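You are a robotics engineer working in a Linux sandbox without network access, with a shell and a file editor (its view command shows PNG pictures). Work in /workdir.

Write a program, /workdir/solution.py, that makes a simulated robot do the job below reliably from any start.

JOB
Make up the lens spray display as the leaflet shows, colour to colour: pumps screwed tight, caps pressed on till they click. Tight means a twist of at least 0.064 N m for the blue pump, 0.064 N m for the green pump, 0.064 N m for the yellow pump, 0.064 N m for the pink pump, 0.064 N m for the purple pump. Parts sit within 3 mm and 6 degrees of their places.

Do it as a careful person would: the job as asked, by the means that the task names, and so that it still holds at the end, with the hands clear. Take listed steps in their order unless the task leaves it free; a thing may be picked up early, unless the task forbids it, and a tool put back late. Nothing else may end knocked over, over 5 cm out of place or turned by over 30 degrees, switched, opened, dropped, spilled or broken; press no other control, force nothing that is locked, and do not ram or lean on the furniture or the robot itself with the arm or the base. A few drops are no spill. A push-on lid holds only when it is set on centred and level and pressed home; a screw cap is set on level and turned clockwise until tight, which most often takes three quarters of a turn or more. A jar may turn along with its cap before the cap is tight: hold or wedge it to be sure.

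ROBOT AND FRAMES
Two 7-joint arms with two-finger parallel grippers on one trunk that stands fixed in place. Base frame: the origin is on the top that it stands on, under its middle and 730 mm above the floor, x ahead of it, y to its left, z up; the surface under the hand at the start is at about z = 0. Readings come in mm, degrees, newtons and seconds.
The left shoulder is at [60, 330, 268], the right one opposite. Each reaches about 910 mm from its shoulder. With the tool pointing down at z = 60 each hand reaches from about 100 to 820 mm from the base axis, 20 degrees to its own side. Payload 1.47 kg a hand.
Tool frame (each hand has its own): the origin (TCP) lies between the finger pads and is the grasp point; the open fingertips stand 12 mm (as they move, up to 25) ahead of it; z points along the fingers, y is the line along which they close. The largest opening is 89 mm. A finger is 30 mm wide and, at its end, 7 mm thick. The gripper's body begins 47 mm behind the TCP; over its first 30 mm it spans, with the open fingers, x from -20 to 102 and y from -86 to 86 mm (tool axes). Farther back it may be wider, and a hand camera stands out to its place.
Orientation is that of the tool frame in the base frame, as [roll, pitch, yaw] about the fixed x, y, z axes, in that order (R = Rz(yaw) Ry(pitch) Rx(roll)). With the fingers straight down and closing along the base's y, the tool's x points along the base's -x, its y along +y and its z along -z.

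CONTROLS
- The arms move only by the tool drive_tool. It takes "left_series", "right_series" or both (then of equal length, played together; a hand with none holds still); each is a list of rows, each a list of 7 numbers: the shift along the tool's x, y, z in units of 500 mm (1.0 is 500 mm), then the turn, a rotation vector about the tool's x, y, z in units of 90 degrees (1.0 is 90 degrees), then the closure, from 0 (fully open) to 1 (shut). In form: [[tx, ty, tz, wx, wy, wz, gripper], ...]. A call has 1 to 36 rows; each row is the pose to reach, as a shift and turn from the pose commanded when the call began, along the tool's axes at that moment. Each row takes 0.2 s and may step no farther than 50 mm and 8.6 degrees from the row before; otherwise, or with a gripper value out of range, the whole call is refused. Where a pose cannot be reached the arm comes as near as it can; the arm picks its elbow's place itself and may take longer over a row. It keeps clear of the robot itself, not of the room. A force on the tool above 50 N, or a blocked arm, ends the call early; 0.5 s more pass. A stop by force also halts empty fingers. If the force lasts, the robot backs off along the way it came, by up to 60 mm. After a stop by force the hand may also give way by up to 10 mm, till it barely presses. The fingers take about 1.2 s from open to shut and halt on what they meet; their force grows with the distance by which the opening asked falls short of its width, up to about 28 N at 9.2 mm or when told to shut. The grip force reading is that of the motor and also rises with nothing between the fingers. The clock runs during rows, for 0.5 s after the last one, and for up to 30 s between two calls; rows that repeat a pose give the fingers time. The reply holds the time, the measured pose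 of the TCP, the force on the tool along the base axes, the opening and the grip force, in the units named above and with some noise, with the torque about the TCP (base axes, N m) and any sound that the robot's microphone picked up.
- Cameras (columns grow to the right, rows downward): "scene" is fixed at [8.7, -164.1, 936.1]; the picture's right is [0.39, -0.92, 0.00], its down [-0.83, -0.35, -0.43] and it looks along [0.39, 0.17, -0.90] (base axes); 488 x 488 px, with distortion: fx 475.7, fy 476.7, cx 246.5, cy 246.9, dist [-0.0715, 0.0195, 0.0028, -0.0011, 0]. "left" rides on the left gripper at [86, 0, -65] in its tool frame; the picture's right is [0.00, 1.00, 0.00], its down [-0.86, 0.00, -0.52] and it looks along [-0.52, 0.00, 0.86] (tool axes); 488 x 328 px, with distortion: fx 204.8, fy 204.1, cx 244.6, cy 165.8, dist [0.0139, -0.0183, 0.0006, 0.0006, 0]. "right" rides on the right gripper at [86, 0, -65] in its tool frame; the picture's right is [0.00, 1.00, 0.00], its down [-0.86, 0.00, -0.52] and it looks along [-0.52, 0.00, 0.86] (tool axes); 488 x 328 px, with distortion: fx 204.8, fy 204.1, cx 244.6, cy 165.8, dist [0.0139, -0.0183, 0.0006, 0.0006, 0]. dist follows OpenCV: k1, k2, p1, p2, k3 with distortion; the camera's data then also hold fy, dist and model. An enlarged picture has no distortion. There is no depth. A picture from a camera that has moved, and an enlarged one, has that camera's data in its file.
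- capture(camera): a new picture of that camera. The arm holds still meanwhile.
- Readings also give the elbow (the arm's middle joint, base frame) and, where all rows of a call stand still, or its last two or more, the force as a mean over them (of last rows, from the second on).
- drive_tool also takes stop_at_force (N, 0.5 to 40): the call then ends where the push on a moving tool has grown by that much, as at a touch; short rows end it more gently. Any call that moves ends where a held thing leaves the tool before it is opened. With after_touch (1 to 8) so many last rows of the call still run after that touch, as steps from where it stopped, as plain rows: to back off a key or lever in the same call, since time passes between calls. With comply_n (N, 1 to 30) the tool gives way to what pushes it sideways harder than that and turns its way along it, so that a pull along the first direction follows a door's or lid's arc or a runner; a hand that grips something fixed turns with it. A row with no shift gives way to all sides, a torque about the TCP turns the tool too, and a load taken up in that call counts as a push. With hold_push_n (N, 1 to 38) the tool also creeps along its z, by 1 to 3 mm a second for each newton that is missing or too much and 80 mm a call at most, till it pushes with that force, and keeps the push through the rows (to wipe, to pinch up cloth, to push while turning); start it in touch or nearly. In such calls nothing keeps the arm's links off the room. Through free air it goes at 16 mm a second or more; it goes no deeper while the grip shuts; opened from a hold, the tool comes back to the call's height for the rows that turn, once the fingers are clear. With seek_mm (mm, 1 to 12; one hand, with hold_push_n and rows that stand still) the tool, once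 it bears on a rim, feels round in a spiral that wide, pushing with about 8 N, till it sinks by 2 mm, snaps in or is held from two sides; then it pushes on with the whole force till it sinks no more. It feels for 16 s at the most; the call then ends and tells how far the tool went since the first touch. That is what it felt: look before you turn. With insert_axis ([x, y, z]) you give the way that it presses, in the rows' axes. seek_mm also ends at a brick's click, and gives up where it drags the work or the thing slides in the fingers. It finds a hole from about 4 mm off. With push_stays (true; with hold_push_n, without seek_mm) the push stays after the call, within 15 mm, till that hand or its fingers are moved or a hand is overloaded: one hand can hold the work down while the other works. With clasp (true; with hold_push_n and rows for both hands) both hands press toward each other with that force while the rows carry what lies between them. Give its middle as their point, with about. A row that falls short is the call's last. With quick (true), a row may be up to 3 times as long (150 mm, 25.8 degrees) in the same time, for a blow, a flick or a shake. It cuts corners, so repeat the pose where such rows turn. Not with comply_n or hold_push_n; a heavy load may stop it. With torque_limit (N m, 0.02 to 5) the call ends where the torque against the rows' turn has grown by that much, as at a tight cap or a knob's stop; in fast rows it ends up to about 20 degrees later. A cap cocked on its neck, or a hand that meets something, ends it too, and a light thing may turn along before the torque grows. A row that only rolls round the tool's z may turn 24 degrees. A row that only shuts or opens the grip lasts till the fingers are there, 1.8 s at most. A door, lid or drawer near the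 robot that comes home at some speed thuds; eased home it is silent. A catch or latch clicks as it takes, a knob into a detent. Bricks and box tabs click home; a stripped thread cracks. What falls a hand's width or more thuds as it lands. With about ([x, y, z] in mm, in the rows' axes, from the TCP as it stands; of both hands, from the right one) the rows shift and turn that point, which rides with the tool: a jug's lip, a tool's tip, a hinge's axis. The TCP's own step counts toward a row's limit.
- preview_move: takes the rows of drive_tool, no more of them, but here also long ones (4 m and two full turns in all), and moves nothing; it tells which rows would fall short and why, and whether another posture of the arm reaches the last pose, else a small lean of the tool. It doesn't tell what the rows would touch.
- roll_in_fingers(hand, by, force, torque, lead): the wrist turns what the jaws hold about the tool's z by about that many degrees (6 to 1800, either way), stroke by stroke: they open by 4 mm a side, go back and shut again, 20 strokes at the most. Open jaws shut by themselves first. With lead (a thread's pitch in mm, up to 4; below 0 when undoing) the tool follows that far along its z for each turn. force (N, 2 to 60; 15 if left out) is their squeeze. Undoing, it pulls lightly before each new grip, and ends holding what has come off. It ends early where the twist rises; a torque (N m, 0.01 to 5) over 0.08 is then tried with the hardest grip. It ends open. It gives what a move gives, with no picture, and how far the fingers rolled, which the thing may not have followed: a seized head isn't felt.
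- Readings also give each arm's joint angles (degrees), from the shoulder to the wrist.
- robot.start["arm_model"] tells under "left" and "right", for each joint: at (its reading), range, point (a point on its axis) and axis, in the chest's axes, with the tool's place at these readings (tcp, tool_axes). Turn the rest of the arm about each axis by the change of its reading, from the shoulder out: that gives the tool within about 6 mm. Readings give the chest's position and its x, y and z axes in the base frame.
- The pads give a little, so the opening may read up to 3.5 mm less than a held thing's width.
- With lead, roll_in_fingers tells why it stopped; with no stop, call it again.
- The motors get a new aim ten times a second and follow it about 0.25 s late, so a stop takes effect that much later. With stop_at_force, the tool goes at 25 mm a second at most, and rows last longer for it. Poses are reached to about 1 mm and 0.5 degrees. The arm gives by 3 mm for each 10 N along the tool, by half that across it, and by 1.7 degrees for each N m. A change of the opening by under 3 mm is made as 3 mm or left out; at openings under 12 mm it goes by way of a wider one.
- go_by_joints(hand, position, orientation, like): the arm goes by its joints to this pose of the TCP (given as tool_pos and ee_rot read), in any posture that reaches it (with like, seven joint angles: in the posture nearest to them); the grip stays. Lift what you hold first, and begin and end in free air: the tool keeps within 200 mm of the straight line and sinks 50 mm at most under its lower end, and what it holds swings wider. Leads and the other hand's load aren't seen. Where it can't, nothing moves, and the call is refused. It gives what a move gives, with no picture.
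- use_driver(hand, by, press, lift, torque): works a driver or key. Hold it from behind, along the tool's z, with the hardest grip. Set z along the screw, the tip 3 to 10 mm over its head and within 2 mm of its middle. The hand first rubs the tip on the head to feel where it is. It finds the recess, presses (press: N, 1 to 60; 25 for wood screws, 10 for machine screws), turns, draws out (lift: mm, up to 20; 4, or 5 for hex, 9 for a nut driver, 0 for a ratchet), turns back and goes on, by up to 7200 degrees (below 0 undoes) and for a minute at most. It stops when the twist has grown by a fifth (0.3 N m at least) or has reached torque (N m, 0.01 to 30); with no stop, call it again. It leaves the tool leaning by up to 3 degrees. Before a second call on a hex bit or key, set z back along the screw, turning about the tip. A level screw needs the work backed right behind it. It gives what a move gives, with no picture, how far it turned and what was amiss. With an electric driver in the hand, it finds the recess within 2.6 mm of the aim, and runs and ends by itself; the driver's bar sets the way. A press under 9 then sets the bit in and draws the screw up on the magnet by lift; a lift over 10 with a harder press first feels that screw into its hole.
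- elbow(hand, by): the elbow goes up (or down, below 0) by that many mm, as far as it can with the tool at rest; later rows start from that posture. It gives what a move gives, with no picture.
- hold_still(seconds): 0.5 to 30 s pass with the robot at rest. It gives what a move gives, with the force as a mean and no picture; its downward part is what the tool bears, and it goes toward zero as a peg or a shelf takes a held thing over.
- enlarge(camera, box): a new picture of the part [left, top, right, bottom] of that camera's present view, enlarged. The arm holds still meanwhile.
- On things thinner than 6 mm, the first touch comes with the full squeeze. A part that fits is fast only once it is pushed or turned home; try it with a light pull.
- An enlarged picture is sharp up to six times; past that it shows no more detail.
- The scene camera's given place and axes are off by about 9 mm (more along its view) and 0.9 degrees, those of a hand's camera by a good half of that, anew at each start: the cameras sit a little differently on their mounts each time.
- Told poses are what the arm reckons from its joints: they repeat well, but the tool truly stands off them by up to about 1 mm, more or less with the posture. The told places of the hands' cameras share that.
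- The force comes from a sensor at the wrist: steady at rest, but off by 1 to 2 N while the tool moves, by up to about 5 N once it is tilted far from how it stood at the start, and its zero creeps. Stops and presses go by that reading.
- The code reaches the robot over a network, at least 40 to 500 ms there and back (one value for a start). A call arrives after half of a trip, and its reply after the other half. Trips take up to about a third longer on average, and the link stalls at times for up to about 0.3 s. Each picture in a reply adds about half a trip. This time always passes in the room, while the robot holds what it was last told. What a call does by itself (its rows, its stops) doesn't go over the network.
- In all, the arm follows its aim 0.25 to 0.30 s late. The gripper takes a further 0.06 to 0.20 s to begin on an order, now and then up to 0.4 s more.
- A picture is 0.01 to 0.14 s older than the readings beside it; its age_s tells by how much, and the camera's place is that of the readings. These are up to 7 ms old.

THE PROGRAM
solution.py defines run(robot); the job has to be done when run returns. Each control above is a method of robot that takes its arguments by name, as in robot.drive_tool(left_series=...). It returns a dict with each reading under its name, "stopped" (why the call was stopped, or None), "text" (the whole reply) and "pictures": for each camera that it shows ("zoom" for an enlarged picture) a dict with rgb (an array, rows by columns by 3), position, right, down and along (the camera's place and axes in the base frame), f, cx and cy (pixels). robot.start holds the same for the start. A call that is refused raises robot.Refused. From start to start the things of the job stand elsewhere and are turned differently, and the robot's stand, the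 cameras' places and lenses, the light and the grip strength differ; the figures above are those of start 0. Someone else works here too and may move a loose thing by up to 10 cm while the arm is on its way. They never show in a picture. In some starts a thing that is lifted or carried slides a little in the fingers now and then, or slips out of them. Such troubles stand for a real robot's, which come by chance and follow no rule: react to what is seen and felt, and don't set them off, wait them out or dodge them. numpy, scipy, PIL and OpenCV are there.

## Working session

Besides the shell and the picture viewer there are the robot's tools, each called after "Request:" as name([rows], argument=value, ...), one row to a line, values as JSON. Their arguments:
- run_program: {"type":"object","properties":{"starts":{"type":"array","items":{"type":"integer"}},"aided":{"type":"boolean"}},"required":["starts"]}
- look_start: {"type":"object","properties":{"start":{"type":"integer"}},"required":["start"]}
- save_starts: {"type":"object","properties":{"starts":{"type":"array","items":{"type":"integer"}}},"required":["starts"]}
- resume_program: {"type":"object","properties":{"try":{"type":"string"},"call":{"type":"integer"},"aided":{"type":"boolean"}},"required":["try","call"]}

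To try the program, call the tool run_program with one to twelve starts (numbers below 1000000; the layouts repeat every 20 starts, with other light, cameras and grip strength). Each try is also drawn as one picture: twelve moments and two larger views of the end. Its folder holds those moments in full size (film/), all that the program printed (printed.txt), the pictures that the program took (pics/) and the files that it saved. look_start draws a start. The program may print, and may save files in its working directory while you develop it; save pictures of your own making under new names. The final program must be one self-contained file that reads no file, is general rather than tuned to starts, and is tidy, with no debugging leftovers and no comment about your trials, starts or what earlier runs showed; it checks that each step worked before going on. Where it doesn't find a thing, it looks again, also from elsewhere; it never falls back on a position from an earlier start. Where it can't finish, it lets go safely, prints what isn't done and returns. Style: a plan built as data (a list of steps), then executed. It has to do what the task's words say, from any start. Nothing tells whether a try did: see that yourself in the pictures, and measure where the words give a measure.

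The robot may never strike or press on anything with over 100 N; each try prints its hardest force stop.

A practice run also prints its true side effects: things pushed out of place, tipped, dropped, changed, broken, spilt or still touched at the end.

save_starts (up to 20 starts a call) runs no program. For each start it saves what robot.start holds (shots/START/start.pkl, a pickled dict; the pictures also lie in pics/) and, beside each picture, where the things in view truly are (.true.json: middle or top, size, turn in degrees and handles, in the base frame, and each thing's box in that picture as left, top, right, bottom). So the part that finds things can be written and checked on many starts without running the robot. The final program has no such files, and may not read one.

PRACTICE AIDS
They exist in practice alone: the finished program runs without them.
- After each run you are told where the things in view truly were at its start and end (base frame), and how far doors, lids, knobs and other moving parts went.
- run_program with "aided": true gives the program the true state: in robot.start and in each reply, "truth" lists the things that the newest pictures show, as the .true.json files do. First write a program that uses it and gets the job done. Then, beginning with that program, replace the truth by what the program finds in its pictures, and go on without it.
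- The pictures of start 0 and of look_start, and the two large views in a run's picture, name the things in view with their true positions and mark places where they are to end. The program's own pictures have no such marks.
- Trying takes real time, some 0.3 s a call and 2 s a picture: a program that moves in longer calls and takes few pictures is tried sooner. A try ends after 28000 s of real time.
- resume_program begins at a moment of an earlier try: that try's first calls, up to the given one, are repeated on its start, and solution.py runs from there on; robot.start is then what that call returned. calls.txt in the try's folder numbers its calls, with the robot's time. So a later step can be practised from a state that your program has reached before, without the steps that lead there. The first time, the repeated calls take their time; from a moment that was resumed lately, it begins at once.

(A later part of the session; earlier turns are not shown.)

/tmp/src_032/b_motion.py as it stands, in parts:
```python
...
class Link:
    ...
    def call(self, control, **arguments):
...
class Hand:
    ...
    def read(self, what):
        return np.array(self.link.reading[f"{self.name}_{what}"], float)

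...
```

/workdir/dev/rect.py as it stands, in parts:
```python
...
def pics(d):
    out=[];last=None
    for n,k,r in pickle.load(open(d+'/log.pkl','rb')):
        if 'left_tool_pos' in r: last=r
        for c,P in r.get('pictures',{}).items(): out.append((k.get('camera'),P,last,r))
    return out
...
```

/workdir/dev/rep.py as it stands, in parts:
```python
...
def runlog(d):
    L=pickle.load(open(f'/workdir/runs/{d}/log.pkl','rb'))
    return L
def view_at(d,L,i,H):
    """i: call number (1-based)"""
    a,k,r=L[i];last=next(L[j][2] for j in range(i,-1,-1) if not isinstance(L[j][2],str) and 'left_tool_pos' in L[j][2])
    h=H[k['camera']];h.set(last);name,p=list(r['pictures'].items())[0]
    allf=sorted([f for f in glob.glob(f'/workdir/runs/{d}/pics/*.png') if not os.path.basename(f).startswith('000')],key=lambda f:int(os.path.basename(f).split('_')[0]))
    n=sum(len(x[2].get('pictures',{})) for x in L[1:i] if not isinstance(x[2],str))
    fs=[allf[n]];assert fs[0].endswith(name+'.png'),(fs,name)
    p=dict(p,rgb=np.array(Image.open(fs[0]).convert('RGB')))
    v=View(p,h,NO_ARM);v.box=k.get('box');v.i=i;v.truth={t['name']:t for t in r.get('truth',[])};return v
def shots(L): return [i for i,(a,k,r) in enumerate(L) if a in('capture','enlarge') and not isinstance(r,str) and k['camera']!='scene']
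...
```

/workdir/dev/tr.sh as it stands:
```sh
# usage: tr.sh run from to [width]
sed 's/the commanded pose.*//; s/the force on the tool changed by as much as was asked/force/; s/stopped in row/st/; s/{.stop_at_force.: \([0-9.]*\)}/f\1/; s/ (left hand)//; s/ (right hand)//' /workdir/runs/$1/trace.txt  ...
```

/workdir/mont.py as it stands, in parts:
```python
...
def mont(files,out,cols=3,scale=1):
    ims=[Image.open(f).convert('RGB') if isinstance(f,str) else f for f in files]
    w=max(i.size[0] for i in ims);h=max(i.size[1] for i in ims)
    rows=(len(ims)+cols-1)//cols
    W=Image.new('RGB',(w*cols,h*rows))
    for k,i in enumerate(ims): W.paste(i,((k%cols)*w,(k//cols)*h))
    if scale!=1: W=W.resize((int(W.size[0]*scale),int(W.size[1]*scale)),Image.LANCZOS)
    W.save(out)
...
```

Request:
run_program(starts=[72,73,74,75,76,77,78,79,80,81,82,83])

```text
start 72: the program ran to its end; ended at 1101 s after 582 calls; force stops 0; side effects: none; picture: runs/033_start72/film.png
truly, at the start (base frame, mm): counter block middle [413.0, -85.0, 14.0], turned -89.0 degrees; blue bottle middle [384.0, 135.0, 39.0], turned 97.0 degrees; green bottle middle [302.0, 109.0, 39.0], turned 82.0 degrees; yellow bottle middle [476.0, 235.0, 39.0], turned -10.0 degrees; pink bottle middle [323.0, 34.0, 39.0], turned -87.0 degrees; purple bottle middle [193.0, 215.0, 39.0], turned -27.0 degrees; header card middle [272.0, -308.0, 83.0], turned -3.0 degrees; blue pump middle [511.0, -280.0, 12.0], turned 162.0 degrees; blue cap middle [159.0, -140.0, 12.0], turned 162.0 degrees; green pump middle [555.0, 77.0, 12.0], turned -123.0 degrees; green cap middle [478.0, 154.0, 12.0], turned -14.0 degrees; yellow pump middle [294.0, -152.0, 12.0], turned -125.0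 degrees; yellow cap middle [223.0, 64.0, 12.0], turned 129.0 degrees; pink pump middle [547.0, -42.0, 12.0], turned -103.0 degrees; pink cap middle [238.0, -56.0, 12.0], turned -131.0 degrees; purple pump middle [176.0, 38.0, 12.0], turned 114.0 degrees
truly, at the end (base frame, mm): counter block middle [410.0, -81.0, 14.0], turned -91.0 degrees; blue bottle middle [399.0, 19.0, 47.0], turned 0.0 degrees; green bottle middle [399.0, -31.0, 47.0], turned 90.0 degrees; yellow bottle middle [398.0, -81.0, 47.0], turned -1.0 degrees; pink bottle middle [397.0, -131.0, 47.0], turned 180.0 degrees; purple bottle middle [397.0, -181.0, 47.0], turned 178.0 degrees; header card middle [437.0, -81.0, 88.0], turned -91.0 degrees; blue pump middle [399.0, 19.0, 67.0], turned -150.0 degrees; blue cap middle [399.0, 19.0, 102.0], turned 0.0 degrees; green pump middle [399.0, -31.0, 67.0], turned -44.0 degrees; green cap middle [399.0, -31.0, 102.0], turned -48.0 degrees; yellow pump middle [398.0, -81.0, 67.0], turned 178.0 degrees; yellow cap middle [398.0, -81.0, 102.0], turned 63.0 degrees; pink pump middle [397.0, -131.0, 67.0], turned 165.0 degrees; pink cap middle [397.0, -131.0, 102.0], turned -166.0 degrees; purple pump middle [397.0, -181.0, 67.0], turned -47.0 degrees
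  60  116.3   watch purple pump 0.21 1 [0. 0. 0. 0. 0. 0.] LOST 
  71  141.3 search ['purple pump']
 281  533.2 laid aside green pump
 324  623.2 slide [  -8.2 -160. ]
 343  657.5 !! fit pump (pink pump) : the pink pump is not where it was
 414  801.2 !! press cap (green cap) : the fingers did not shut on the green cap as they should
The display is made up.
calls 582 t 1101.4 cpu 108 seeks 2

start 73: the program ran to its end; ended at 946 s after 470 calls; force stops 0; side effects: none; picture: runs/033_start73/film.png
truly, at the start (base frame, mm): counter block middle [403.0, 15.0, 14.0], turned -93.0 degrees; blue bottle middle [324.0, 267.0, 39.0], turned 134.0 degrees; green bottle middle [502.0, 200.0, 39.0], turned -10.0 degrees; yellow bottle middle [167.0, 160.0, 39.0], turned 122.0 degrees; pink bottle middle [267.0, 261.0, 39.0], turned 161.0 degrees; purple bottle middle [498.0, 300.0, 39.0], turned -147.0 degrees; header card middle [396.0, -205.0, 83.0], turned -18.0 degrees; blue pump middle [316.0, -51.0, 12.0], turned -104.0 degrees; blue cap middle [294.0, 55.0, 12.0], turned 161.0 degrees; green pump middle [425.0, 217.0, 12.0], turned 109.0 degrees; green cap middle [240.0, -221.0, 12.0], turned 130.0 degrees; yellow pump middle [189.0, 52.0, 12.0], turned -40.0 degrees; yellow cap middle [262.0, 5.0, 12.0], turned 71.0 degrees; pink pump middle [339.0, 207.0, 12.0], turned -51.0 degrees; pink cap middle [233.0, -115.0, 12.0], turned 152.0 degrees; purple pump middle [143.0, -83.0, 12.0], turned 15.0 degrees
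truly, at the end (base frame, mm): counter block middle [402.0, 15.0, 14.0], turned -94.0 degrees; blue bottle middle [396.0, 115.0, 47.0], turned -3.0 degrees; green bottle middle [394.0, 66.0, 47.0], turned -4.0 degrees; yellow bottle middle [390.0, 15.0, 47.0], turned 87.0 degrees; pink bottle middle [387.0, -34.0, 47.0], turned 88.0 degrees; purple bottle middle [384.0, -84.0, 47.0], turned 88.0 degrees; header card middle [428.0, 13.0, 88.0], turned -94.0 degrees; blue pump middle [396.0, 115.0, 67.0], turned 72.0 degrees; blue cap middle [396.0, 115.0, 102.0], turned 33.0 degrees; green pump middle [394.0, 66.0, 67.0], turned -48.0 degrees; green cap middle [394.0, 66.0, 102.0], turned -95.0 degrees; yellow pump middle [390.0, 15.0, 67.0], turned -48.0 degrees; yellow cap middle [390.0, 15.0, 102.0], turned -75.0 degrees; pink pump middle [387.0, -34.0, 67.0], turned -151.0 degrees; pink cap middle [387.0, -34.0, 102.0], turned 40.0 degrees; purple pump middle [384.0, -84.0, 67.0], turned -47.0 degrees
 457  915.0   top 0.87 3.31 None
 466  932.5   top 0.94 1.13 None
The display is made up.
calls 470 t 945.9 cpu 89 seeks 1

start 74: the program ran to its end; ended at 941 s after 512 calls; force stops 0; side effects: none; picture: runs/033_start74/film.png
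truly, at the start (base frame, mm): counter block middle [395.0, -73.0, 14.0], turned -91.0 degrees; blue bottle middle [264.0, 138.0, 39.0], turned 72.0 degrees; green bottle middle [329.0, 149.0, 39.0], turned 38.0 degrees; yellow bottle middle [201.0, 142.0, 39.0], turned -149.0 degrees; pink bottle middle [214.0, 213.0, 39.0], turned -72.0 degrees; purple bottle middle [270.0, -167.0, 39.0], turned -73.0 degrees; header card middle [334.0, -247.0, 83.0], turned 4.0 degrees; blue pump middle [257.0, -4.0, 12.0], turned 12.0 degrees; blue cap middle [296.0, 199.0, 12.0], turned 48.0 degrees; green pump middle [488.0, 120.0, 12.0], turned 45.0 degrees; green cap middle [424.0, 155.0, 12.0], turned 164.0 degrees; yellow pump middle [491.0, -292.0, 12.0], turned 80.0 degrees; yellow cap middle [363.0, 89.0, 12.0], turned -74.0 degrees; pink pump middle [540.0, 52.0, 12.0], turned -82.0 degrees; pink cap middle [544.0, -269.0, 12.0], turned 67.0 degrees; purple pump middle [388.0, -369.0, 12.0], turned -28.0 degrees
truly, at the end (base frame, mm): counter block middle [395.0, -73.0, 14.0], turned -91.0 degrees; blue bottle middle [384.0, 28.0, 47.0], turned -91.0 degrees; green bottle middle [384.0, -22.0, 47.0], turned -91.0 degrees; yellow bottle middle [383.0, -73.0, 47.0], turned 1.0 degrees; pink bottle middle [382.0, -123.0, 47.0], turned 1.0 degrees; purple bottle middle [381.0, -173.0, 47.0], turned -1.0 degrees; header card middle [422.0, -72.0, 88.0], turned 89.0 degrees; blue pump middle [384.0, 28.0, 67.0], turned 89.0 degrees; blue cap middle [384.0, 28.0, 102.0], turned -76.0 degrees; green pump middle [384.0, -22.0, 67.0], turned 87.0 degrees; green cap middle [384.0, -22.0, 102.0], turned 138.0 degrees; yellow pump middle [383.0, -73.0, 67.0], turned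 151.0 degrees; yellow cap middle [383.0, -73.0, 102.0], turned -37.0 degrees; pink pump middle [382.0, -123.0, 67.0], turned 150.0 degrees; pink cap middle [382.0, -123.0, 102.0], turned -2.0 degrees; purple pump middle [381.0, -173.0, 67.0], turned 29.0 degrees
 302  568.2 slide [-40.   0.]
 382  715.6 !! press cap (green cap) : the fingers did not shut on the green cap as they should
 383  717.0 search ['green cap']
 392  730.9   watch green cap 0.73 6 [-70.9  23.1   0.   -0.   -0.  -36. ]  
 465  853.3 slide [39.1  1.2]
 508  928.5   top 0.92 0.11 None
The display is made up.
calls 512 t 941.0 cpu 84 seeks 2

start 75: the program ran to its end; ended at 1065 s after 505 calls; force stops 0; side effects: none; picture: runs/033_start75/film.png
truly, at the start (base frame, mm): counter block middle [384.0, -121.0, 14.0], turned -88.0 degrees; blue bottle middle [311.0, 146.0, 39.0], turned -130.0 degrees; green bottle middle [267.0, 244.0, 39.0], turned 72.0 degrees; yellow bottle middle [125.0, 190.0, 39.0], turned -13.0 degrees; pink bottle middle [278.0, 32.0, 39.0], turned 154.0 degrees; purple bottle middle [145.0, 63.0, 39.0], turned 10.0 degrees; header card middle [437.0, -304.0, 83.0], turned 0.0 degrees; blue pump middle [303.0, 100.0, 12.0], turned 0.0 degrees; blue cap middle [127.0, -24.0, 12.0], turned 31.0 degrees; green pump middle [262.0, -99.0, 12.0], turned -98.0 degrees; green cap middle [309.0, -21.0, 12.0], turned -157.0 degrees; yellow pump middle [536.0, -126.0, 49.0], turned 57.0 degrees; yellow cap middle [249.0, -175.0, 12.0], turned 153.0 degrees; pink pump middle [213.0, 164.0, 12.0], turned 145.0 degrees; pink cap middle [460.0, -244.0, 12.0], turned 24.0 degrees; purple pump middle [458.0, 35.0, 12.0], turned 91.0 degrees
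truly, at the end (base frame, mm): counter block middle [384.0, -118.0, 14.0], turned -89.0 degrees; blue bottle middle [371.0, -19.0, 47.0], turned 91.0 degrees; green bottle middle [372.0, -68.0, 47.0], turned -89.0 degrees; yellow bottle middle [372.0, -119.0, 47.0], turned -178.0 degrees; pink bottle middle [373.0, -168.0, 47.0], turned -89.0 degrees; purple bottle middle [374.0, -218.0, 47.0], turned 2.0 degrees; header card middle [411.0, -118.0, 88.0], turned 91.0 degrees; blue pump middle [371.0, -19.0, 67.0], turned -134.0 degrees; blue cap middle [371.0, -19.0, 102.0], turned -163.0 degrees; green pump middle [372.0, -68.0, 67.0], turned -91.0 degrees; green cap middle [372.0, -68.0, 102.0], turned -141.0 degrees; yellow pump middle [372.0, -119.0, 67.0], turned -6.0 degrees; yellow cap middle [372.0, -119.0, 102.0], turned -94.0 degrees; pink pump middle [373.0, -168.0, 67.0], turned 168.0 degrees; pink cap middle [373.0, -168.0, 102.0], turned -173.0 degrees; purple pump middle [374.0, -218.0, 67.0], turned 155.0 degrees
 181  368.5 !! fit pump (green pump) : the fingers did not shut on the green pump as they should
 182  370.1 search ['green pump']
 192  389.5   watch green pump 0.55 6 [ -3.7  50.2  18.  -40.6  14.   -5.2]  
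 338  709.7 laid aside green pump
 501 1051.4   top 0.93 0.19 None
The display is made up.
calls 505 t 1065.2 cpu 99 seeks 1

start 76: the program ran to its end; ended at 1080 s after 486 calls; force stops 0; side effects: none; picture: runs/033_start76/film.png
truly, at the start (base frame, mm): counter block middle [331.0, 2.0, 14.0], turned -91.0 degrees; blue bottle middle [382.0, 208.0, 39.0], turned 159.0 degrees; green bottle middle [220.0, -44.0, 39.0], turned -46.0 degrees; yellow bottle middle [317.0, 201.0, 39.0], turned 35.0 degrees; pink bottle middle [140.0, -32.0, 39.0], turned -172.0 degrees; purple bottle middle [202.0, 314.0, 39.0], turned -50.0 degrees; header card middle [399.0, -230.0, 83.0], turned -9.0 degrees; blue pump middle [454.0, 219.0, 12.0], turned 71.0 degrees; blue cap middle [112.0, 39.0, 12.0], turned 106.0 degrees; green pump middle [221.0, -196.0, 12.0], turned -22.0 degrees; green cap middle [256.0, 60.0, 12.0], turned -86.0 degrees; yellow pump middle [207.0, 37.0, 12.0], turned 101.0 degrees; yellow cap middle [199.0, -107.0, 12.0], turned -154.0 degrees; pink pump middle [408.0, -36.0, 12.0], turned 83.0 degrees; pink cap middle [209.0, 264.0, 12.0], turned -34.0 degrees; purple pump middle [235.0, 200.0, 12.0], turned -14.0 degrees
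truly, at the end (base frame, mm): counter block middle [331.0, 2.0, 14.0], turned -91.0 degrees; blue bottle middle [322.0, 102.0, 47.0], turned -1.0 degrees; green bottle middle [320.0, 52.0, 47.0], turned 179.0 degrees; yellow bottle middle [319.0, 3.0, 47.0], turned -91.0 degrees; pink bottle middle [318.0, -48.0, 47.0], turned 89.0 degrees; purple bottle middle [317.0, -98.0, 47.0], turned -1.0 degrees; header card middle [359.0, 2.0, 88.0], turned -91.0 degrees; blue pump middle [322.0, 102.0, 67.0], turned 93.0 degrees; blue cap middle [322.0, 102.0, 102.0], turned 170.0 degrees; green pump middle [320.0, 52.0, 67.0], turned -152.0 degrees; green cap middle [320.0, 52.0, 102.0], turned 144.0 degrees; yellow pump middle [319.0, 3.0, 67.0], turned 177.0 degrees; yellow cap middle [319.0, 3.0, 102.0], turned -8.0 degrees; pink pump middle [318.0, -48.0, 67.0], turned 151.0 degrees; pink cap middle [318.0, -48.0, 102.0], turned 75.0 degrees; purple pump middle [317.0, -98.0, 67.0], turned 44.0 degrees
 294  656.0 slide [48.  -0.1]
 442  983.6 slide [-47.2  -0.3]
 482 1065.7   top 0.93 0.17 None
The display is made up.
calls 486 t 1079.8 cpu 87 seeks 1

start 77: the program ran to its end; ended at 1303 s after 663 calls; force stops 0; side effects: none; picture: runs/033_start77/film.png
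truly, at the start (base frame, mm): counter block middle [376.0, -64.0, 14.0], turned -90.0 degrees; blue bottle middle [203.0, 74.0, 39.0], turned -10.0 degrees; green bottle middle [261.0, 21.0, 39.0], turned 171.0 degrees; yellow bottle middle [376.0, 146.0, 39.0], turned -55.0 degrees; pink bottle middle [276.0, -129.0, 39.0], turned 72.0 degrees; purple bottle middle [167.0, 220.0, 39.0], turned -170.0 degrees; header card middle [380.0, -303.0, 83.0], turned 0.0 degrees; blue pump middle [544.0, -250.0, 12.0], turned 97.0 degrees; blue cap middle [230.0, -42.0, 12.0], turned 38.0 degrees; green pump middle [199.0, -331.0, 12.0], turned -20.0 degrees; green cap middle [308.0, 80.0, 12.0], turned -10.0 degrees; yellow pump middle [443.0, 220.0, 12.0], turned 23.0 degrees; yellow cap middle [184.0, -249.0, 12.0], turned -125.0 degrees; pink pump middle [498.0, 122.0, 12.0], turned 102.0 degrees; pink cap middle [294.0, -40.0, 12.0], turned 104.0 degrees; purple pump middle [310.0, -245.0, 12.0], turned -171.0 degrees
truly, at the end (base frame, mm): counter block middle [370.0, -63.0, 14.0], turned -91.0 degrees; blue bottle middle [360.0, 37.0, 47.0], turned -179.0 degrees; green bottle middle [359.0, -13.0, 47.0], turned 1.0 degrees; yellow bottle middle [359.0, -63.0, 47.0], turned -90.0 degrees; pink bottle middle [271.0, -126.0, 14.0], turned 16.0 degrees; purple bottle middle [357.0, -163.0, 47.0], turned 89.0 degrees; header card middle [398.0, -64.0, 88.0], turned 89.0 degrees; blue pump middle [360.0, 37.0, 67.0], turned 92.0 degrees; blue cap middle [360.0, 37.0, 102.0], turned -59.0 degrees; green pump middle [359.0, -13.0, 67.0], turned -150.0 degrees; green cap middle [359.0, -13.0, 102.0], turned 97.0 degrees; yellow pump middle [319.0, -24.0, 19.0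], turned 28.0 degrees; yellow cap middle [184.0, -249.0, 12.0], turned -125.0 degrees; pink pump middle [265.0, -106.0, 14.0], turned -164.0 degrees; pink cap middle [256.0, -72.0, 14.0], turned -164.0 degrees; purple pump middle [357.0, -163.0, 67.0], turned 149.0 degrees
 224  430.2 !! fit pump (yellow pump) : the fingers did not shut on the yellow pump as they should
 225  431.6 search ['yellow pump']
 234  445.2   watch yellow pump 0.64 6 [ -0.  -36.1 -81.4  -4.1   0.    0. ]  
 350  672.9 !! fit pump (yellow pump) : the yellow pump does not go into its place
 350  672.9 unload yellow pump
 391  742.6 !! fit pump (yellow pump) : the yellow pump is not on its bottle
LIMIT
calls 663 t 1302.8 cpu 129 seeks 8

start 78: the program ran to its end; ended at 952 s after 510 calls; force stops 0; side effects: none; picture: runs/033_start78/film.png
truly, at the start (base frame, mm): counter block middle [389.0, 43.0, 14.0], turned -75.0 degrees; blue bottle middle [537.0, 190.0, 39.0], turned -111.0 degrees; green bottle middle [168.0, 7.0, 39.0], turned 27.0 degrees; yellow bottle middle [284.0, 131.0, 39.0], turned -11.0 degrees; pink bottle middle [266.0, 268.0, 39.0], turned -6.0 degrees; purple bottle middle [457.0, 240.0, 39.0], turned 58.0 degrees; header card middle [285.0, -221.0, 83.0], turned -31.0 degrees; blue pump middle [524.0, 294.0, 12.0], turned -2.0 degrees; blue cap middle [256.0, 217.0, 12.0], turned 51.0 degrees; green pump middle [263.0, -22.0, 12.0], turned -170.0 degrees; green cap middle [488.0, 342.0, 12.0], turned -145.0 degrees; yellow pump middle [541.0, -79.0, 11.0], turned 3.0 degrees; yellow cap middle [382.0, 263.0, 12.0], turned 70.0 degrees; pink pump middle [505.0, 130.0, 49.0], turned -90.0 degrees; pink cap middle [208.0, 234.0,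 12.0], turned 74.0 degrees; purple pump middle [461.0, -170.0, 12.0], turned -109.0 degrees
truly, at the end (base frame, mm): counter block middle [383.0, 43.0, 14.0], turned -77.0 degrees; blue bottle middle [350.0, 138.0, 47.0], turned 103.0 degrees; green bottle middle [360.0, 89.0, 47.0], turned 13.0 degrees; yellow bottle middle [371.0, 41.0, 47.0], turned -77.0 degrees; pink bottle middle [382.0, -8.0, 47.0], turned -76.0 degrees; purple bottle middle [394.0, -57.0, 47.0], turned 13.0 degrees; header card middle [409.0, 50.0, 88.0], turned -77.0 degrees; blue pump middle [350.0, 138.0, 67.0], turned -153.0 degrees; blue cap middle [350.0, 138.0, 102.0], turned 71.0 degrees; green pump middle [360.0, 89.0, 67.0], turned -167.0 degrees; green cap middle [360.0, 89.0, 102.0], turned 144.0 degrees; yellow pump middle [371.0, 41.0, 67.0], turned -170.0 degrees; yellow cap middle [371.0, 41.0, 102.0], turned -47.0 degrees; pink pump middle [382.0, -8.0, 67.0], turned -100.0 degrees; pink cap middle [382.0, -8.0, 102.0], turned 45.0 degrees; purple pump middle [394.0, -57.0, 67.0], turned -77.0 degrees
 277  522.6 laid aside blue pump
 320  604.6 slide [-24.  40.]
 466  865.3 slide [ 23.2 -40.7]
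 506  936.5   top 0.93 0.21 None
The display is made up.
calls 510 t 951.9 cpu 95 seeks 4

start 79: the program ran to its end; ended at 954 s after 493 calls; force stops 0; side effects: none; picture: runs/033_start79/film.png
truly, at the start (base frame, mm): counter block middle [346.0, -41.0, 14.0], turned -96.0 degrees; blue bottle middle [123.0, 179.0, 39.0], turned -99.0 degrees; green bottle middle [127.0, 60.0, 39.0], turned -78.0 degrees; yellow bottle middle [476.0, 250.0, 39.0], turned -140.0 degrees; pink bottle middle [219.0, 171.0, 39.0], turned -3.0 degrees; purple bottle middle [218.0, -15.0, 39.0], turned -69.0 degrees; header card middle [460.0, -254.0, 83.0], turned -5.0 degrees; blue pump middle [395.0, 150.0, 12.0], turned 90.0 degrees; blue cap middle [264.0, -42.0, 12.0], turned 7.0 degrees; green pump middle [297.0, -292.0, 12.0], turned -171.0 degrees; green cap middle [519.0, 158.0, 12.0], turned 115.0 degrees; yellow pump middle [449.0, -168.0, 12.0], turned -140.0 degrees; yellow cap middle [453.0, -100.0, 12.0], turned 132.0 degrees; pink pump middle [293.0, 151.0, 12.0], turned -90.0 degrees; pink cap middle [266.0, 58.0, 12.0], turned -179.0 degrees; purple pump middle [451.0, 37.0, 12.0], turned 80.0 degrees
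truly, at the end (base frame, mm): counter block middle [341.0, -40.0, 14.0], turned -98.0 degrees; blue bottle middle [342.0, 60.0, 47.0], turned -98.0 degrees; green bottle middle [336.0, 11.0, 47.0], turned 173.0 degrees; yellow bottle middle [329.0, -39.0, 47.0], turned 82.0 degrees; pink bottle middle [322.0, -88.0, 47.0], turned -97.0 degrees; purple bottle middle [315.0, -138.0, 47.0], turned -98.0 degrees; header card middle [368.0, -44.0, 88.0], turned -98.0 degrees; blue pump middle [342.0, 60.0, 67.0], turned 128.0 degrees; blue cap middle [342.0, 60.0, 102.0], turned 73.0 degrees; green pump middle [336.0, 11.0, 67.0], turned 158.0 degrees; green cap middle [336.0, 11.0, 102.0], turned -172.0 degrees; yellow pump middle [329.0, -39.0, 67.0], turned -172.0 degrees; yellow cap middle [329.0, -39.0, 102.0], turned 144.0 degrees; pink pump middle [322.0, -88.0, 67.0], turned 142.0 degrees; pink cap middle [322.0, -88.0, 102.0], turned -111.0 degrees; purple pump middle [315.0, -138.0, 67.0], turned -174.0 degrees
 325  633.8 laid aside purple pump
 489  942.1   top 0.89 0.28 None
The display is made up.
calls 493 t 953.9 cpu 87 seeks 3

start 80: the program ran to its end; ended at 927 s after 488 calls; force stops 0; side effects: none; picture: runs/033_start80/film.png
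truly, at the start (base frame, mm): counter block middle [361.0, -54.0, 14.0], turned -88.0 degrees; blue bottle middle [372.0, 178.0, 39.0], turned -83.0 degrees; green bottle middle [171.0, 120.0, 39.0], turned 62.0 degrees; yellow bottle middle [462.0, 232.0, 39.0], turned -27.0 degrees; pink bottle middle [229.0, 27.0, 39.0], turned -25.0 degrees; purple bottle middle [105.0, 187.0, 39.0], turned -146.0 degrees; header card middle [407.0, -317.0, 83.0], turned -1.0 degrees; blue pump middle [481.0, 130.0, 12.0], turned -123.0 degrees; blue cap middle [254.0, -48.0, 12.0], turned 97.0 degrees; green pump middle [547.0, -130.0, 49.0], turned 108.0 degrees; green cap middle [578.0, 180.0, 12.0], turned 113.0 degrees; yellow pump middle [213.0, -240.0, 12.0], turned -111.0 degrees; yellow cap middle [285.0, 40.0, 12.0], turned -141.0 degrees; pink pump middle [434.0, -121.0, 12.0], turned 89.0 degrees; pink cap middle [379.0, -224.0, 12.0], turned 127.0 degrees; purple pump middle [273.0, -226.0, 12.0], turned -86.0 degrees
truly, at the end (base frame, mm): counter block middle [358.0, -58.0, 14.0], turned -89.0 degrees; blue bottle middle [345.0, 42.0, 47.0], turned -178.0 degrees; green bottle middle [346.0, -8.0, 47.0], turned -89.0 degrees; yellow bottle middle [347.0, -58.0, 47.0], turned -179.0 degrees; pink bottle middle [347.0, -107.0, 47.0], turned -179.0 degrees; purple bottle middle [348.0, -158.0, 47.0], turned 91.0 degrees; header card middle [385.0, -56.0, 88.0], turned -89.0 degrees; blue pump middle [345.0, 42.0, 67.0], turned 47.0 degrees; blue cap middle [345.0, 42.0, 102.0], turned 42.0 degrees; green pump middle [346.0, -8.0, 67.0], turned 165.0 degrees; green cap middle [346.0, -8.0, 102.0], turned 176.0 degrees; yellow pump middle [347.0, -58.0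, 67.0], turned -164.0 degrees; yellow cap middle [347.0, -58.0, 102.0], turned 54.0 degrees; pink pump middle [347.0, -107.0, 67.0], turned 16.0 degrees; pink cap middle [347.0, -107.0, 102.0], turned -55.0 degrees; purple pump middle [348.0, -158.0, 67.0], turned 166.0 degrees
 301  573.6 !! fit pump (purple pump) : the purple pump is not where it was
 429  819.1 !! press cap (purple cap) : the fingers did not shut on the purple cap as they should
 430  820.5 search ['purple cap']
 440  833.0   watch purple cap 0.73 6 [ -6.2 -66.5   0.   -0.    0.   26.1]  
 484  914.3   top 0.94 0.15 None
The display is made up.
calls 488 t 926.5 cpu 90 seeks 1

start 81: the program ran to its end; ended at 1031 s after 491 calls; force stops 0; side effects: none; picture: runs/033_start81/film.png
truly, at the start (base frame, mm): counter block middle [380.0, 20.0, 14.0], turned -90.0 degrees; blue bottle middle [191.0, 122.0, 39.0], turned -5.0 degrees; green bottle middle [530.0, 355.0, 39.0], turned -2.0 degrees; yellow bottle middle [462.0, 190.0, 39.0], turned 77.0 degrees; pink bottle middle [304.0, 272.0, 39.0], turned -84.0 degrees; purple bottle middle [129.0, 251.0, 39.0], turned 7.0 degrees; header card middle [363.0, -199.0, 83.0], turned -1.0 degrees; blue pump middle [421.0, 277.0, 12.0], turned -13.0 degrees; blue cap middle [189.0, 42.0, 12.0], turned -174.0 degrees; green pump middle [474.0, -274.0, 12.0], turned 160.0 degrees; green cap middle [458.0, -37.0, 12.0], turned 167.0 degrees; yellow pump middle [457.0, -93.0, 12.0], turned 63.0 degrees; yellow cap middle [379.0, -136.0, 12.0], turned -88.0 degrees; pink pump middle [283.0, -49.0, 12.0], turned -96.0 degrees; pink cap middle [306.0, 111.0, 12.0], turned -148.0 degrees; purple pump middle [252.0, -131.0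, 12.0], turned 161.0 degrees
truly, at the end (base frame, mm): counter block middle [379.0, 20.0, 14.0], turned -90.0 degrees; blue bottle middle [367.0, 119.0, 47.0], turned -89.0 degrees; green bottle middle [367.0, 69.0, 47.0], turned 1.0 degrees; yellow bottle middle [367.0, 20.0, 47.0], turned -89.0 degrees; pink bottle middle [367.0, -31.0, 47.0], turned -179.0 degrees; purple bottle middle [368.0, -81.0, 47.0], turned 90.0 degrees; header card middle [405.0, 19.0, 88.0], turned -90.0 degrees; blue pump middle [367.0, 119.0, 67.0], turned 179.0 degrees; blue cap middle [367.0, 119.0, 102.0], turned -4.0 degrees; green pump middle [367.0, 69.0, 67.0], turned -176.0 degrees; green cap middle [367.0, 69.0, 102.0], turned -174.0 degrees; yellow pump middle [367.0, 20.0, 67.0], turned -29.0 degrees; yellow cap middle [367.0, 20.0, 102.0], turned 115.0 degrees; pink pump middle [367.0, -31.0, 67.0], turned -178.0 degrees; pink cap middle [367.0, -31.0, 102.0], turned -1.0 degrees; purple pump middle [368.0, -81.0, 67.0], turned -29.0 degrees
 299  625.1 slide [48.   0.1]
 448  938.1 slide [-48.5  -0.5]
 487 1017.1   top 0.94 0.37 None
The display is made up.
calls 491 t 1031.3 cpu 89 seeks 1

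start 82: the program ran to its end; ended at 1081 s after 507 calls; force stops 0; side effects: none; picture: runs/033_start82/film.png
truly, at the start (base frame, mm): counter block middle [330.0, -30.0, 14.0], turned -90.0 degrees; blue bottle middle [401.0, 178.0, 39.0], turned 44.0 degrees; green bottle middle [108.0, 142.0, 39.0], turned -178.0 degrees; yellow bottle middle [348.0, 221.0, 39.0], turned -76.0 degrees; pink bottle middle [445.0, 262.0, 39.0], turned 110.0 degrees; purple bottle middle [246.0, 195.0, 39.0], turned -147.0 degrees; header card middle [330.0, -253.0, 83.0], turned 0.0 degrees; blue pump middle [156.0, 211.0, 12.0], turned -24.0 degrees; blue cap middle [436.0, -311.0, 12.0], turned 51.0 degrees; green cap middle [281.0, -195.0, 12.0], turned 25.0 degrees; yellow pump middle [234.0, -15.0, 12.0], turned 3.0 degrees; yellow cap middle [243.0, 59.0, 12.0], turned -6.0 degrees; pink pump middle [410.0, 94.0, 12.0], turned -69.0 degrees; pink cap middle [154.0, -59.0, 12.0], turned 90.0 degrees; purple pump middle [106.0, -30.0, 12.0], turned -89.0 degrees; purple cap middle [164.0, 289.0, 12.0], turned 177.0 degrees
truly, at the end (base frame, mm): counter block middle [326.0, -26.0, 14.0], turned -90.0 degrees; blue bottle middle [314.0, 74.0, 47.0], turned -89.0 degrees; green bottle middle [314.0, 25.0, 47.0], turned 0.0 degrees; yellow bottle middle [314.0, -26.0, 47.0], turned -179.0 degrees; pink bottle middle [314.0, -76.0, 47.0], turned 1.0 degrees; purple bottle middle [313.0, -126.0, 47.0], turned 90.0 degrees; header card middle [352.0, -27.0, 88.0], turned 90.0 degrees; blue pump middle [314.0, 74.0, 67.0], turned -135.0 degrees; blue cap middle [314.0, 74.0, 102.0], turned -132.0 degrees; green pump middle [314.0, 25.0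, 67.0], turned -144.0 degrees; green cap middle [314.0, 25.0, 102.0], turned 0.0 degrees; yellow pump middle [314.0, -26.0, 67.0], turned -156.0 degrees; yellow cap middle [314.0, -26.0, 102.0], turned -165.0 degrees; pink pump middle [314.0, -76.0, 67.0], turned -179.0 degrees; pink cap middle [314.0, -76.0, 102.0], turned 169.0 degrees; purple pump middle [313.0, -126.0, 67.0], turned -179.0 degrees
 306  663.6 slide [  8. -60.]
 454  965.1 slide [-9. 58.]
 494 1049.9   top 0.94 1.34 None
 503 1067.7   top 0.94 0.76 None
The display is made up.
calls 507 t 1081.2 cpu 87 seeks 2

start 83: the program ran to its end; ended at 944 s after 510 calls; force stops 0; side effects: none; picture: runs/033_start83/film.png
truly, at the start (base frame, mm): counter block middle [330.0, 20.0, 14.0], turned -90.0 degrees; blue bottle middle [387.0, 279.0, 39.0], turned 5.0 degrees; green bottle middle [115.0, 129.0, 39.0], turned 51.0 degrees; yellow bottle middle [364.0, 226.0, 39.0], turned -116.0 degrees; pink bottle middle [147.0, 270.0, 39.0], turned 3.0 degrees; purple bottle middle [218.0, 225.0, 39.0], turned -178.0 degrees; header card middle [336.0, -229.0, 83.0], turned 5.0 degrees; blue pump middle [135.0, 1.0, 12.0], turned 93.0 degrees; blue cap middle [397.0, 86.0, 12.0], turned 85.0 degrees; green pump middle [191.0, -3.0, 12.0], turned 120.0 degrees; green cap middle [190.0, 69.0, 12.0], turned -118.0 degrees; yellow pump middle [468.0, 229.0, 12.0], turned -86.0 degrees; yellow cap middle [259.0, -25.0, 12.0], turned -135.0 degrees; pink pump middle [213.0, 132.0, 12.0], turned -26.0 degrees; pink cap middle [80.0, -136.0, 12.0], turned 27.0 degrees; purple pump middle [411.0, -128.0, 12.0], turned -84.0 degrees
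truly, at the end (base frame, mm): counter block middle [329.0, 20.0, 14.0], turned -90.0 degrees; blue bottle middle [318.0, 120.0, 47.0], turned -89.0 degrees; green bottle middle [318.0, 69.0, 47.0], turned 90.0 degrees; yellow bottle middle [318.0, 20.0, 47.0], turned 90.0 degrees; pink bottle middle [318.0, -30.0, 47.0], turned 180.0 degrees; purple bottle middle [317.0, -81.0, 47.0], turned -90.0 degrees; header card middle [357.0, 20.0, 88.0], turned 90.0 degrees; blue pump middle [318.0, 120.0, 67.0], turned -149.0 degrees; blue cap middle [318.0, 120.0, 102.0], turned -76.0 degrees; green pump middle [318.0, 69.0, 67.0], turned 89.0 degrees; green cap middle [318.0, 69.0, 102.0], turned 28.0 degrees; yellow pump middle [318.0, 20.0, 67.0], turned 165.0 degrees; yellow cap middle [318.0, 20.0, 102.0], turned 174.0 degrees; pink pump middle [318.0, -30.0, 67.0], turned 160.0 degrees; pink cap middle [318.0, -30.0, 102.0], turned 37.0 degrees; purple pump middle [317.0, -81.0, 67.0], turned 136.0 degrees
 272  498.4 laid aside pink pump
 334  611.0 laid aside purple pump
 497  917.1   top 0.91 3.14 None
 506  932.6   top 0.91 0.03 None
The display is made up.
calls 510 t 943.9 cpu 88 seeks 0
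```

```bash
cd /workdir; bash dev/tr.sh 033_start77 215 240 140 | grep -v sight; echo ...; bash dev/tr.sh 033_start77 318 400 175 | grep -v "sight\|refind block"
```

```text
 221  420.9   refind yellow pump 0.69 4 [ 0.  -0.4 -0.1 -0.  -0.   0. ]  
 222  427.2     l drive f5 [465.2 230.5  31.7] w 38.80 F [-0.4 -0.2  0.3] M [0.02, -0.09, -0.01] []
 224  430.2 !! fit pump (yellow pump) : the fingers did not shut on the yellow pump as they should
 224  430.2 recover
 225  431.6 search ['yellow pump']
 234  445.2   watch yellow pump 0.64 6 [ -0.  -36.1 -81.4  -4.1   0.    0. ]  
 234  445.2 STEP fit pump (pink pump) 1
 234  445.2 TAKE pink pump left lean 50 40 at [497.  128.9  11.4]
 240  454.9   refind pink pump 0.95 4 [-0.   0.8  0.4 -0.1 -0.  -0. ]  
...
 319  621.4     r drive {'hold_push_n': 4, 'torque_limit': 0.11} [ 356.5 -161.3  104.2] w 22.50 F [ 0.  -0.2  0.8] M [-0.05, 0.05, 0.01] ['st 3: the torque grew by the amount 
 321  624.0 STEP fit pump (yellow pump) 2
 321  624.0 TAKE yellow pump left lean 50 40 at [388.6 157.7  11.4]
 328  637.8   refind yellow pump 0.67 4 [-0.  -1.5  1.5 -3.2 -0.  -0. ]  
 329  643.9     l drive f5 [408.2 168.1  29.8] w 47.20 F [-1.3 -1.1  0.6] M [0.11, -0.21, -0.03] []
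 330  645.3   gripped 22.50 [ 0.1  0.  -0.   0.   0.   0. ]
 336  654.9     l drive f4 [343.2 -53.1 164.7] w 22.50 F [-0.3 -0.8  0.5] M [0.09, -0.01, 0.09] []
 339  658.9     l drive f3 [341.8 -52.  141.5] w 22.50 F [-0.3 -0.7  1.3] M [0.1, -0.05, 0.1] ["st 12: force; 
 341  661.1     l drive f4 [343.8 -53.7 163.2] w 22.50 F [-0.3 -0.8  0.1] M [0.07, -0.04, 0.09] []
 344  665.0     l drive f3 [345.  -54.  141.8] w 22.50 F [-0.4 -0.7  0.8] M [0.1, -0.05, 0.11] ["st 12: force; 
 346  667.2     l drive f4 [343.2 -53.1 163.2] w 22.50 F [-0.2 -0.9 -0.1] M [0.07, -0.05, 0.09] []
 349  671.5     l drive f3 [338.7 -50.3 141.2] w 22.50 F [-0.3 -1.   0.4] M [0.08, -0.04, 0.1] ["st 13: force; 
 350  672.9 !! fit pump (yellow pump) : the yellow pump does not go into its place
 350  672.9 recover
 350  672.9 unload yellow pump
 354  681.9     l drive f4 [407.8 167.9  45.1] w 22.50 F [-1.4 -1.1  0.5] M [0.12, -0.22, -0.02] []
 355  684.5     l drive f2.5 [408.3 167.7  30. ] w 22.50 F [-1.4 -1.   1.4] M [0.09, -0.19, -0.02] ["st 10: force; 
 359  687.1 STEP fit pump (yellow pump) 3
 359  687.1 TAKE yellow pump left lean 50 40 at [391.2 158.2  11.4]
 365  690.0   refind yellow pump 0.68 4 [ 0.   0.1 -0.1 -0.1  0.  -0. ]  
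 366  696.3     l drive f5 [409.5 168.5  29.7] w 46.80 F [-1.4 -1.1  0.5] M [0.11, -0.21, -0.03] []
 367  697.7   gripped 22.00 [-0.2  0.  -0.2  0.   0.   0. ]
 373  706.9     l drive f4 [342.  -69.5 163.6] w 22.00 F [ 0.5  0.  -0.1] M [-0.02, 0.03, 0.04] []
 376  713.0     l drive f3 [340.3 -71.1 115.9] w 22.00 F [-0.6  0.1  0.2] M [0.01, 0.05, 0.04] ["st 23: force; 
 378  715.8 SCREW yellow pump right 320.00
 384  732.4     r drive f5 [357.8 -62.  110.7] w 31.50 F [0.3 0.1 0. ] M [-0.03, 0.05, 0.01] []
 386  736.0     r drive {'hold_push_n': 4, 'torque_limit': 0.11} [356.8 -61.2 110.8] w 22.50 F [0.2 0.  1. ] M [-0.01, 0.04, 0.01] ['st 8: the torque grew by the amount asked;
 389  739.8     r drive f5 [358.  -62.1 111.2] w 32.50 F [0.2 0.  0.3] M [0.0, 0.05, 0.01] []
 391  742.6 !! fit pump (yellow pump) : the yellow pump is not on its bottle
 391  742.6 recover
 392  744.0 search ['yellow pump']
```

View /workdir/runs/033_start77/film.png

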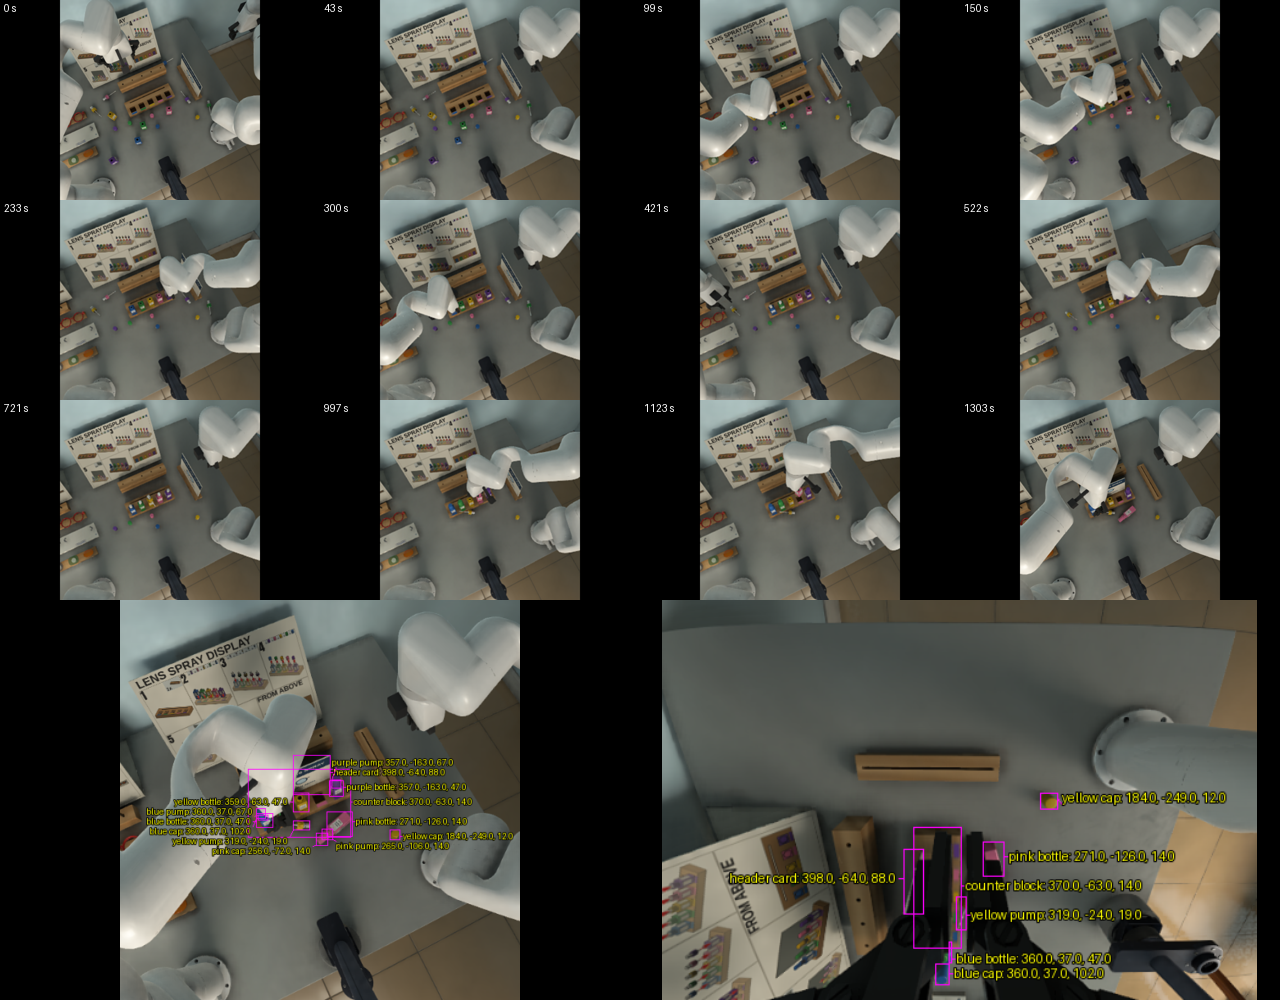

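```bash
cd /workdir; cat > dev/pics.py <<'E'
"""usage: pics.py run call... : montage of the pictures taken at (or first after) these calls"""
exec(open('/workdir/dev/rep.py').read())
d=sys.argv[1];L=runlog(d)
allf=sorted([f for f in glob.glob(f'/workdir/runs/{d}/pics/*.png') if not os.path.basename(f).startswith('000')],key=lambda f:int(os.path.basename(f).split('_')[0]))
ims=[]
for c in map(int,sys.argv[2:]):
    i=[j for j in shots(L) if j>=c][0]
    n=sum(len(x[2].get('pictures',{})) for x in L[1:i] if not isinstance(x[2],str))
    im=np.array(Image.open(allf[n]).convert('RGB').resize((488,328)));im=(255*(im/255)**.8).astype(np.uint8)
    cv2.putText(im,str(i),(4,18),0,.6,(255,0,0),2);ims.append(Image.fromarray(im))
mont(ims,'/tmp/m.png',3)
E
python3 dev/pics.py 033_start77 325 327 337 342 347 357 362 375 383; bash dev/tr.sh 033_start77 392 700 150 | grep -v "sight\|refind block\|watch" | grep -E "STEP|TAKE|!!|pink|seek|snap|thud|offset|in hand|unload|recover" | cut -c1-150 | head -70
```

```text
 402  765.3 STEP fit pump (yellow pump) 4
 402  765.3 !! fit pump (yellow pump) : no hand can get at the yellow pump
 402  765.3 recover
 402  765.3 STEP fit pump (yellow pump) 5
 402  765.3 !! fit pump (yellow pump) : no hand can get at the yellow pump
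 402  765.3 recover
 402  765.3 STEP fit pump (yellow pump) 6
 402  765.3 !! fit pump (yellow pump) : no hand can get at the yellow pump
 402  765.3 recover
 402  765.3 STEP fit pump (yellow pump) 7
 402  765.3 !! fit pump (yellow pump) : no hand can get at the yellow pump
 402  765.3 recover
 402  765.3 STEP fit pump (yellow pump) 8
 402  765.3 !! fit pump (yellow pump) : no hand can get at the yellow pump
 402  765.3 recover
 402  765.3 STEP press cap (blue cap) 1
 402  765.3 TAKE blue cap left lean 0 0 at [230.4 -42.1  -0. ]
 416  802.1     l drive f10 [360.2  37.5 121.4] w 20.00 F [0.2 0.8 0.7] M [0.07, -0.06, 0.0] ['heard: snap', "st 8: force; 
 420  804.7   offset blue cap 0.58 -0.21 None None
 420  804.7 STEP press cap (green cap) 1
 420  804.7 TAKE green cap left lean 10 10 at [308.8  80.   -0. ]
 434  834.8     l drive f10 [358.  -15.3 123.5] w 20.00 F [-0.3 -0.1  0.5] M [0.04, -0.02, 0.01] ['heard: snap', "st 8: force; 
 438  837.6   offset green cap 0.63 0.57 None None
 438  837.6 STEP press cap (yellow cap) 1
 438  837.6 !! press cap (yellow cap) : its pump is not screwed on
 438  837.6 recover
 438  837.6 STEP press cap (pink cap) 1
 438  837.6 TAKE pink cap right lean 40 40 at [290.9 -39.3  -0. ]
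 443  846.1   refind pink cap 0.92 2 [0.7 1.2 0.  0.  0.  0. ]  
 454  870.5     r drive f10 [ 355.6 -117.7  129.4] w 20.00 F [-3.5 -0.3  2.4] M [0.2, 0.0, -0.13] ['heard: snap', "st 7: force; 
 458  873.1   offset pink cap 0.28 10.07 None None
 458  873.1 !! press cap (pink cap) : the pink cap does not sit in its place
 458  873.1 recover
 458  873.1 search ['pink cap']
 468  889.6 STEP press cap (purple cap) 1
 468  889.6 TAKE purple cap left lean 0 0 at [315.6 159.   -0. ]
 482  916.1     l drive f10 [ 356.7 -162.7  122.2] w 19.50 F [-0.3  0.3  0. ] M [0.03, -0.06, 0.01] ['heard: snap', "st 9: force; 
 486  919.1   offset purple cap 0.63 0.59 None None
 486  919.1 STEP press cap (yellow cap) 2
 486  919.1 !! press cap (yellow cap) : its pump is not screwed on
 486  919.1 recover
 486  919.1 STEP press cap (pink cap) 2
 486  919.1 TAKE pink cap right lean 0 0 at [ 356.5 -111.7   89.3]
 491  929.2   refind pink cap 0.61 2 [ 0.4 -1.3  0.  -0.  -0.   0. ]  
 502  965.5     r drive {'hold_push_n': 5, 'seek_mm': 3} [ 358.2 -110.5  139.7] w 20.50 F [-1.  -2.7  4.4] M [-0.15, 0.13, -0.01] ['the right tool wen
 510  989.9     r drive {'hold_push_n': 5, 'seek_mm': 3} [ 356.6 -111.4  138.6] w 20.50 F [ 0.9 -1.7  5.1] M [-0.18, -0.08, 0.01] ['the right tool wen
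 518 1004.5     r drive {'hold_push_n': 5, 'seek_mm': 3} [ 357.2 -111.1  119.1] w 20.50 F [ 0.2 -0.5  1. ] M [0.09, 0.06, 0.01] ['the right tool went 
 525 1012.5   offset pink cap 0.61 0.94 None None
 525 1012.5 !! press cap (pink cap) : the pink cap did not click
 525 1012.5 recover
 525 1012.5 STEP press cap (yellow cap) 3
 525 1012.5 !! press cap (yellow cap) : its pump is not screwed on
 525 1012.5 recover
 525 1012.5 STEP press cap (pink cap) 3
 525 1012.5 TAKE pink cap right lean 0 0 at [ 357.2 -111.5   89.3]
 529 1022.0   refind pink cap 0.55 2 [-0.6  0.4  0.   0.   0.   0. ]  
 542 1063.1     r drive {'hold_push_n': 5, 'seek_mm': 3} [ 358.8 -111.9  119.7] w 19.50 F [-1.6 -1.2  4.6] M [0.05, 0.13, 0.01] ['the right tool went 
 549 1071.2   offset pink cap 0.56 1.59 None None
 549 1071.2 !! press cap (pink cap) : the pink cap did not click
 549 1071.2 recover
 549 1071.2 STEP press cap (yellow cap) 4
 549 1071.2 !! press cap (yellow cap) : its pump is not screwed on
 549 1071.2 recover
 549 1071.2 STEP press cap (pink cap) 4
 549 1071.2 TAKE pink cap right lean 0 0 at [ 358.4 -113.5   89.3]
 553 1077.2   refind pink cap 0.61 2 [-0.5  1.1  0.   0.   0.   0. ]  
 568 1106.2   offset pink cap 0.61 1.08 None None
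 568 1106.2 !! press cap (pink cap) : the pink cap did not click
 568 1106.2 recover
 568 1106.2 STEP press cap (yellow cap) 5
```

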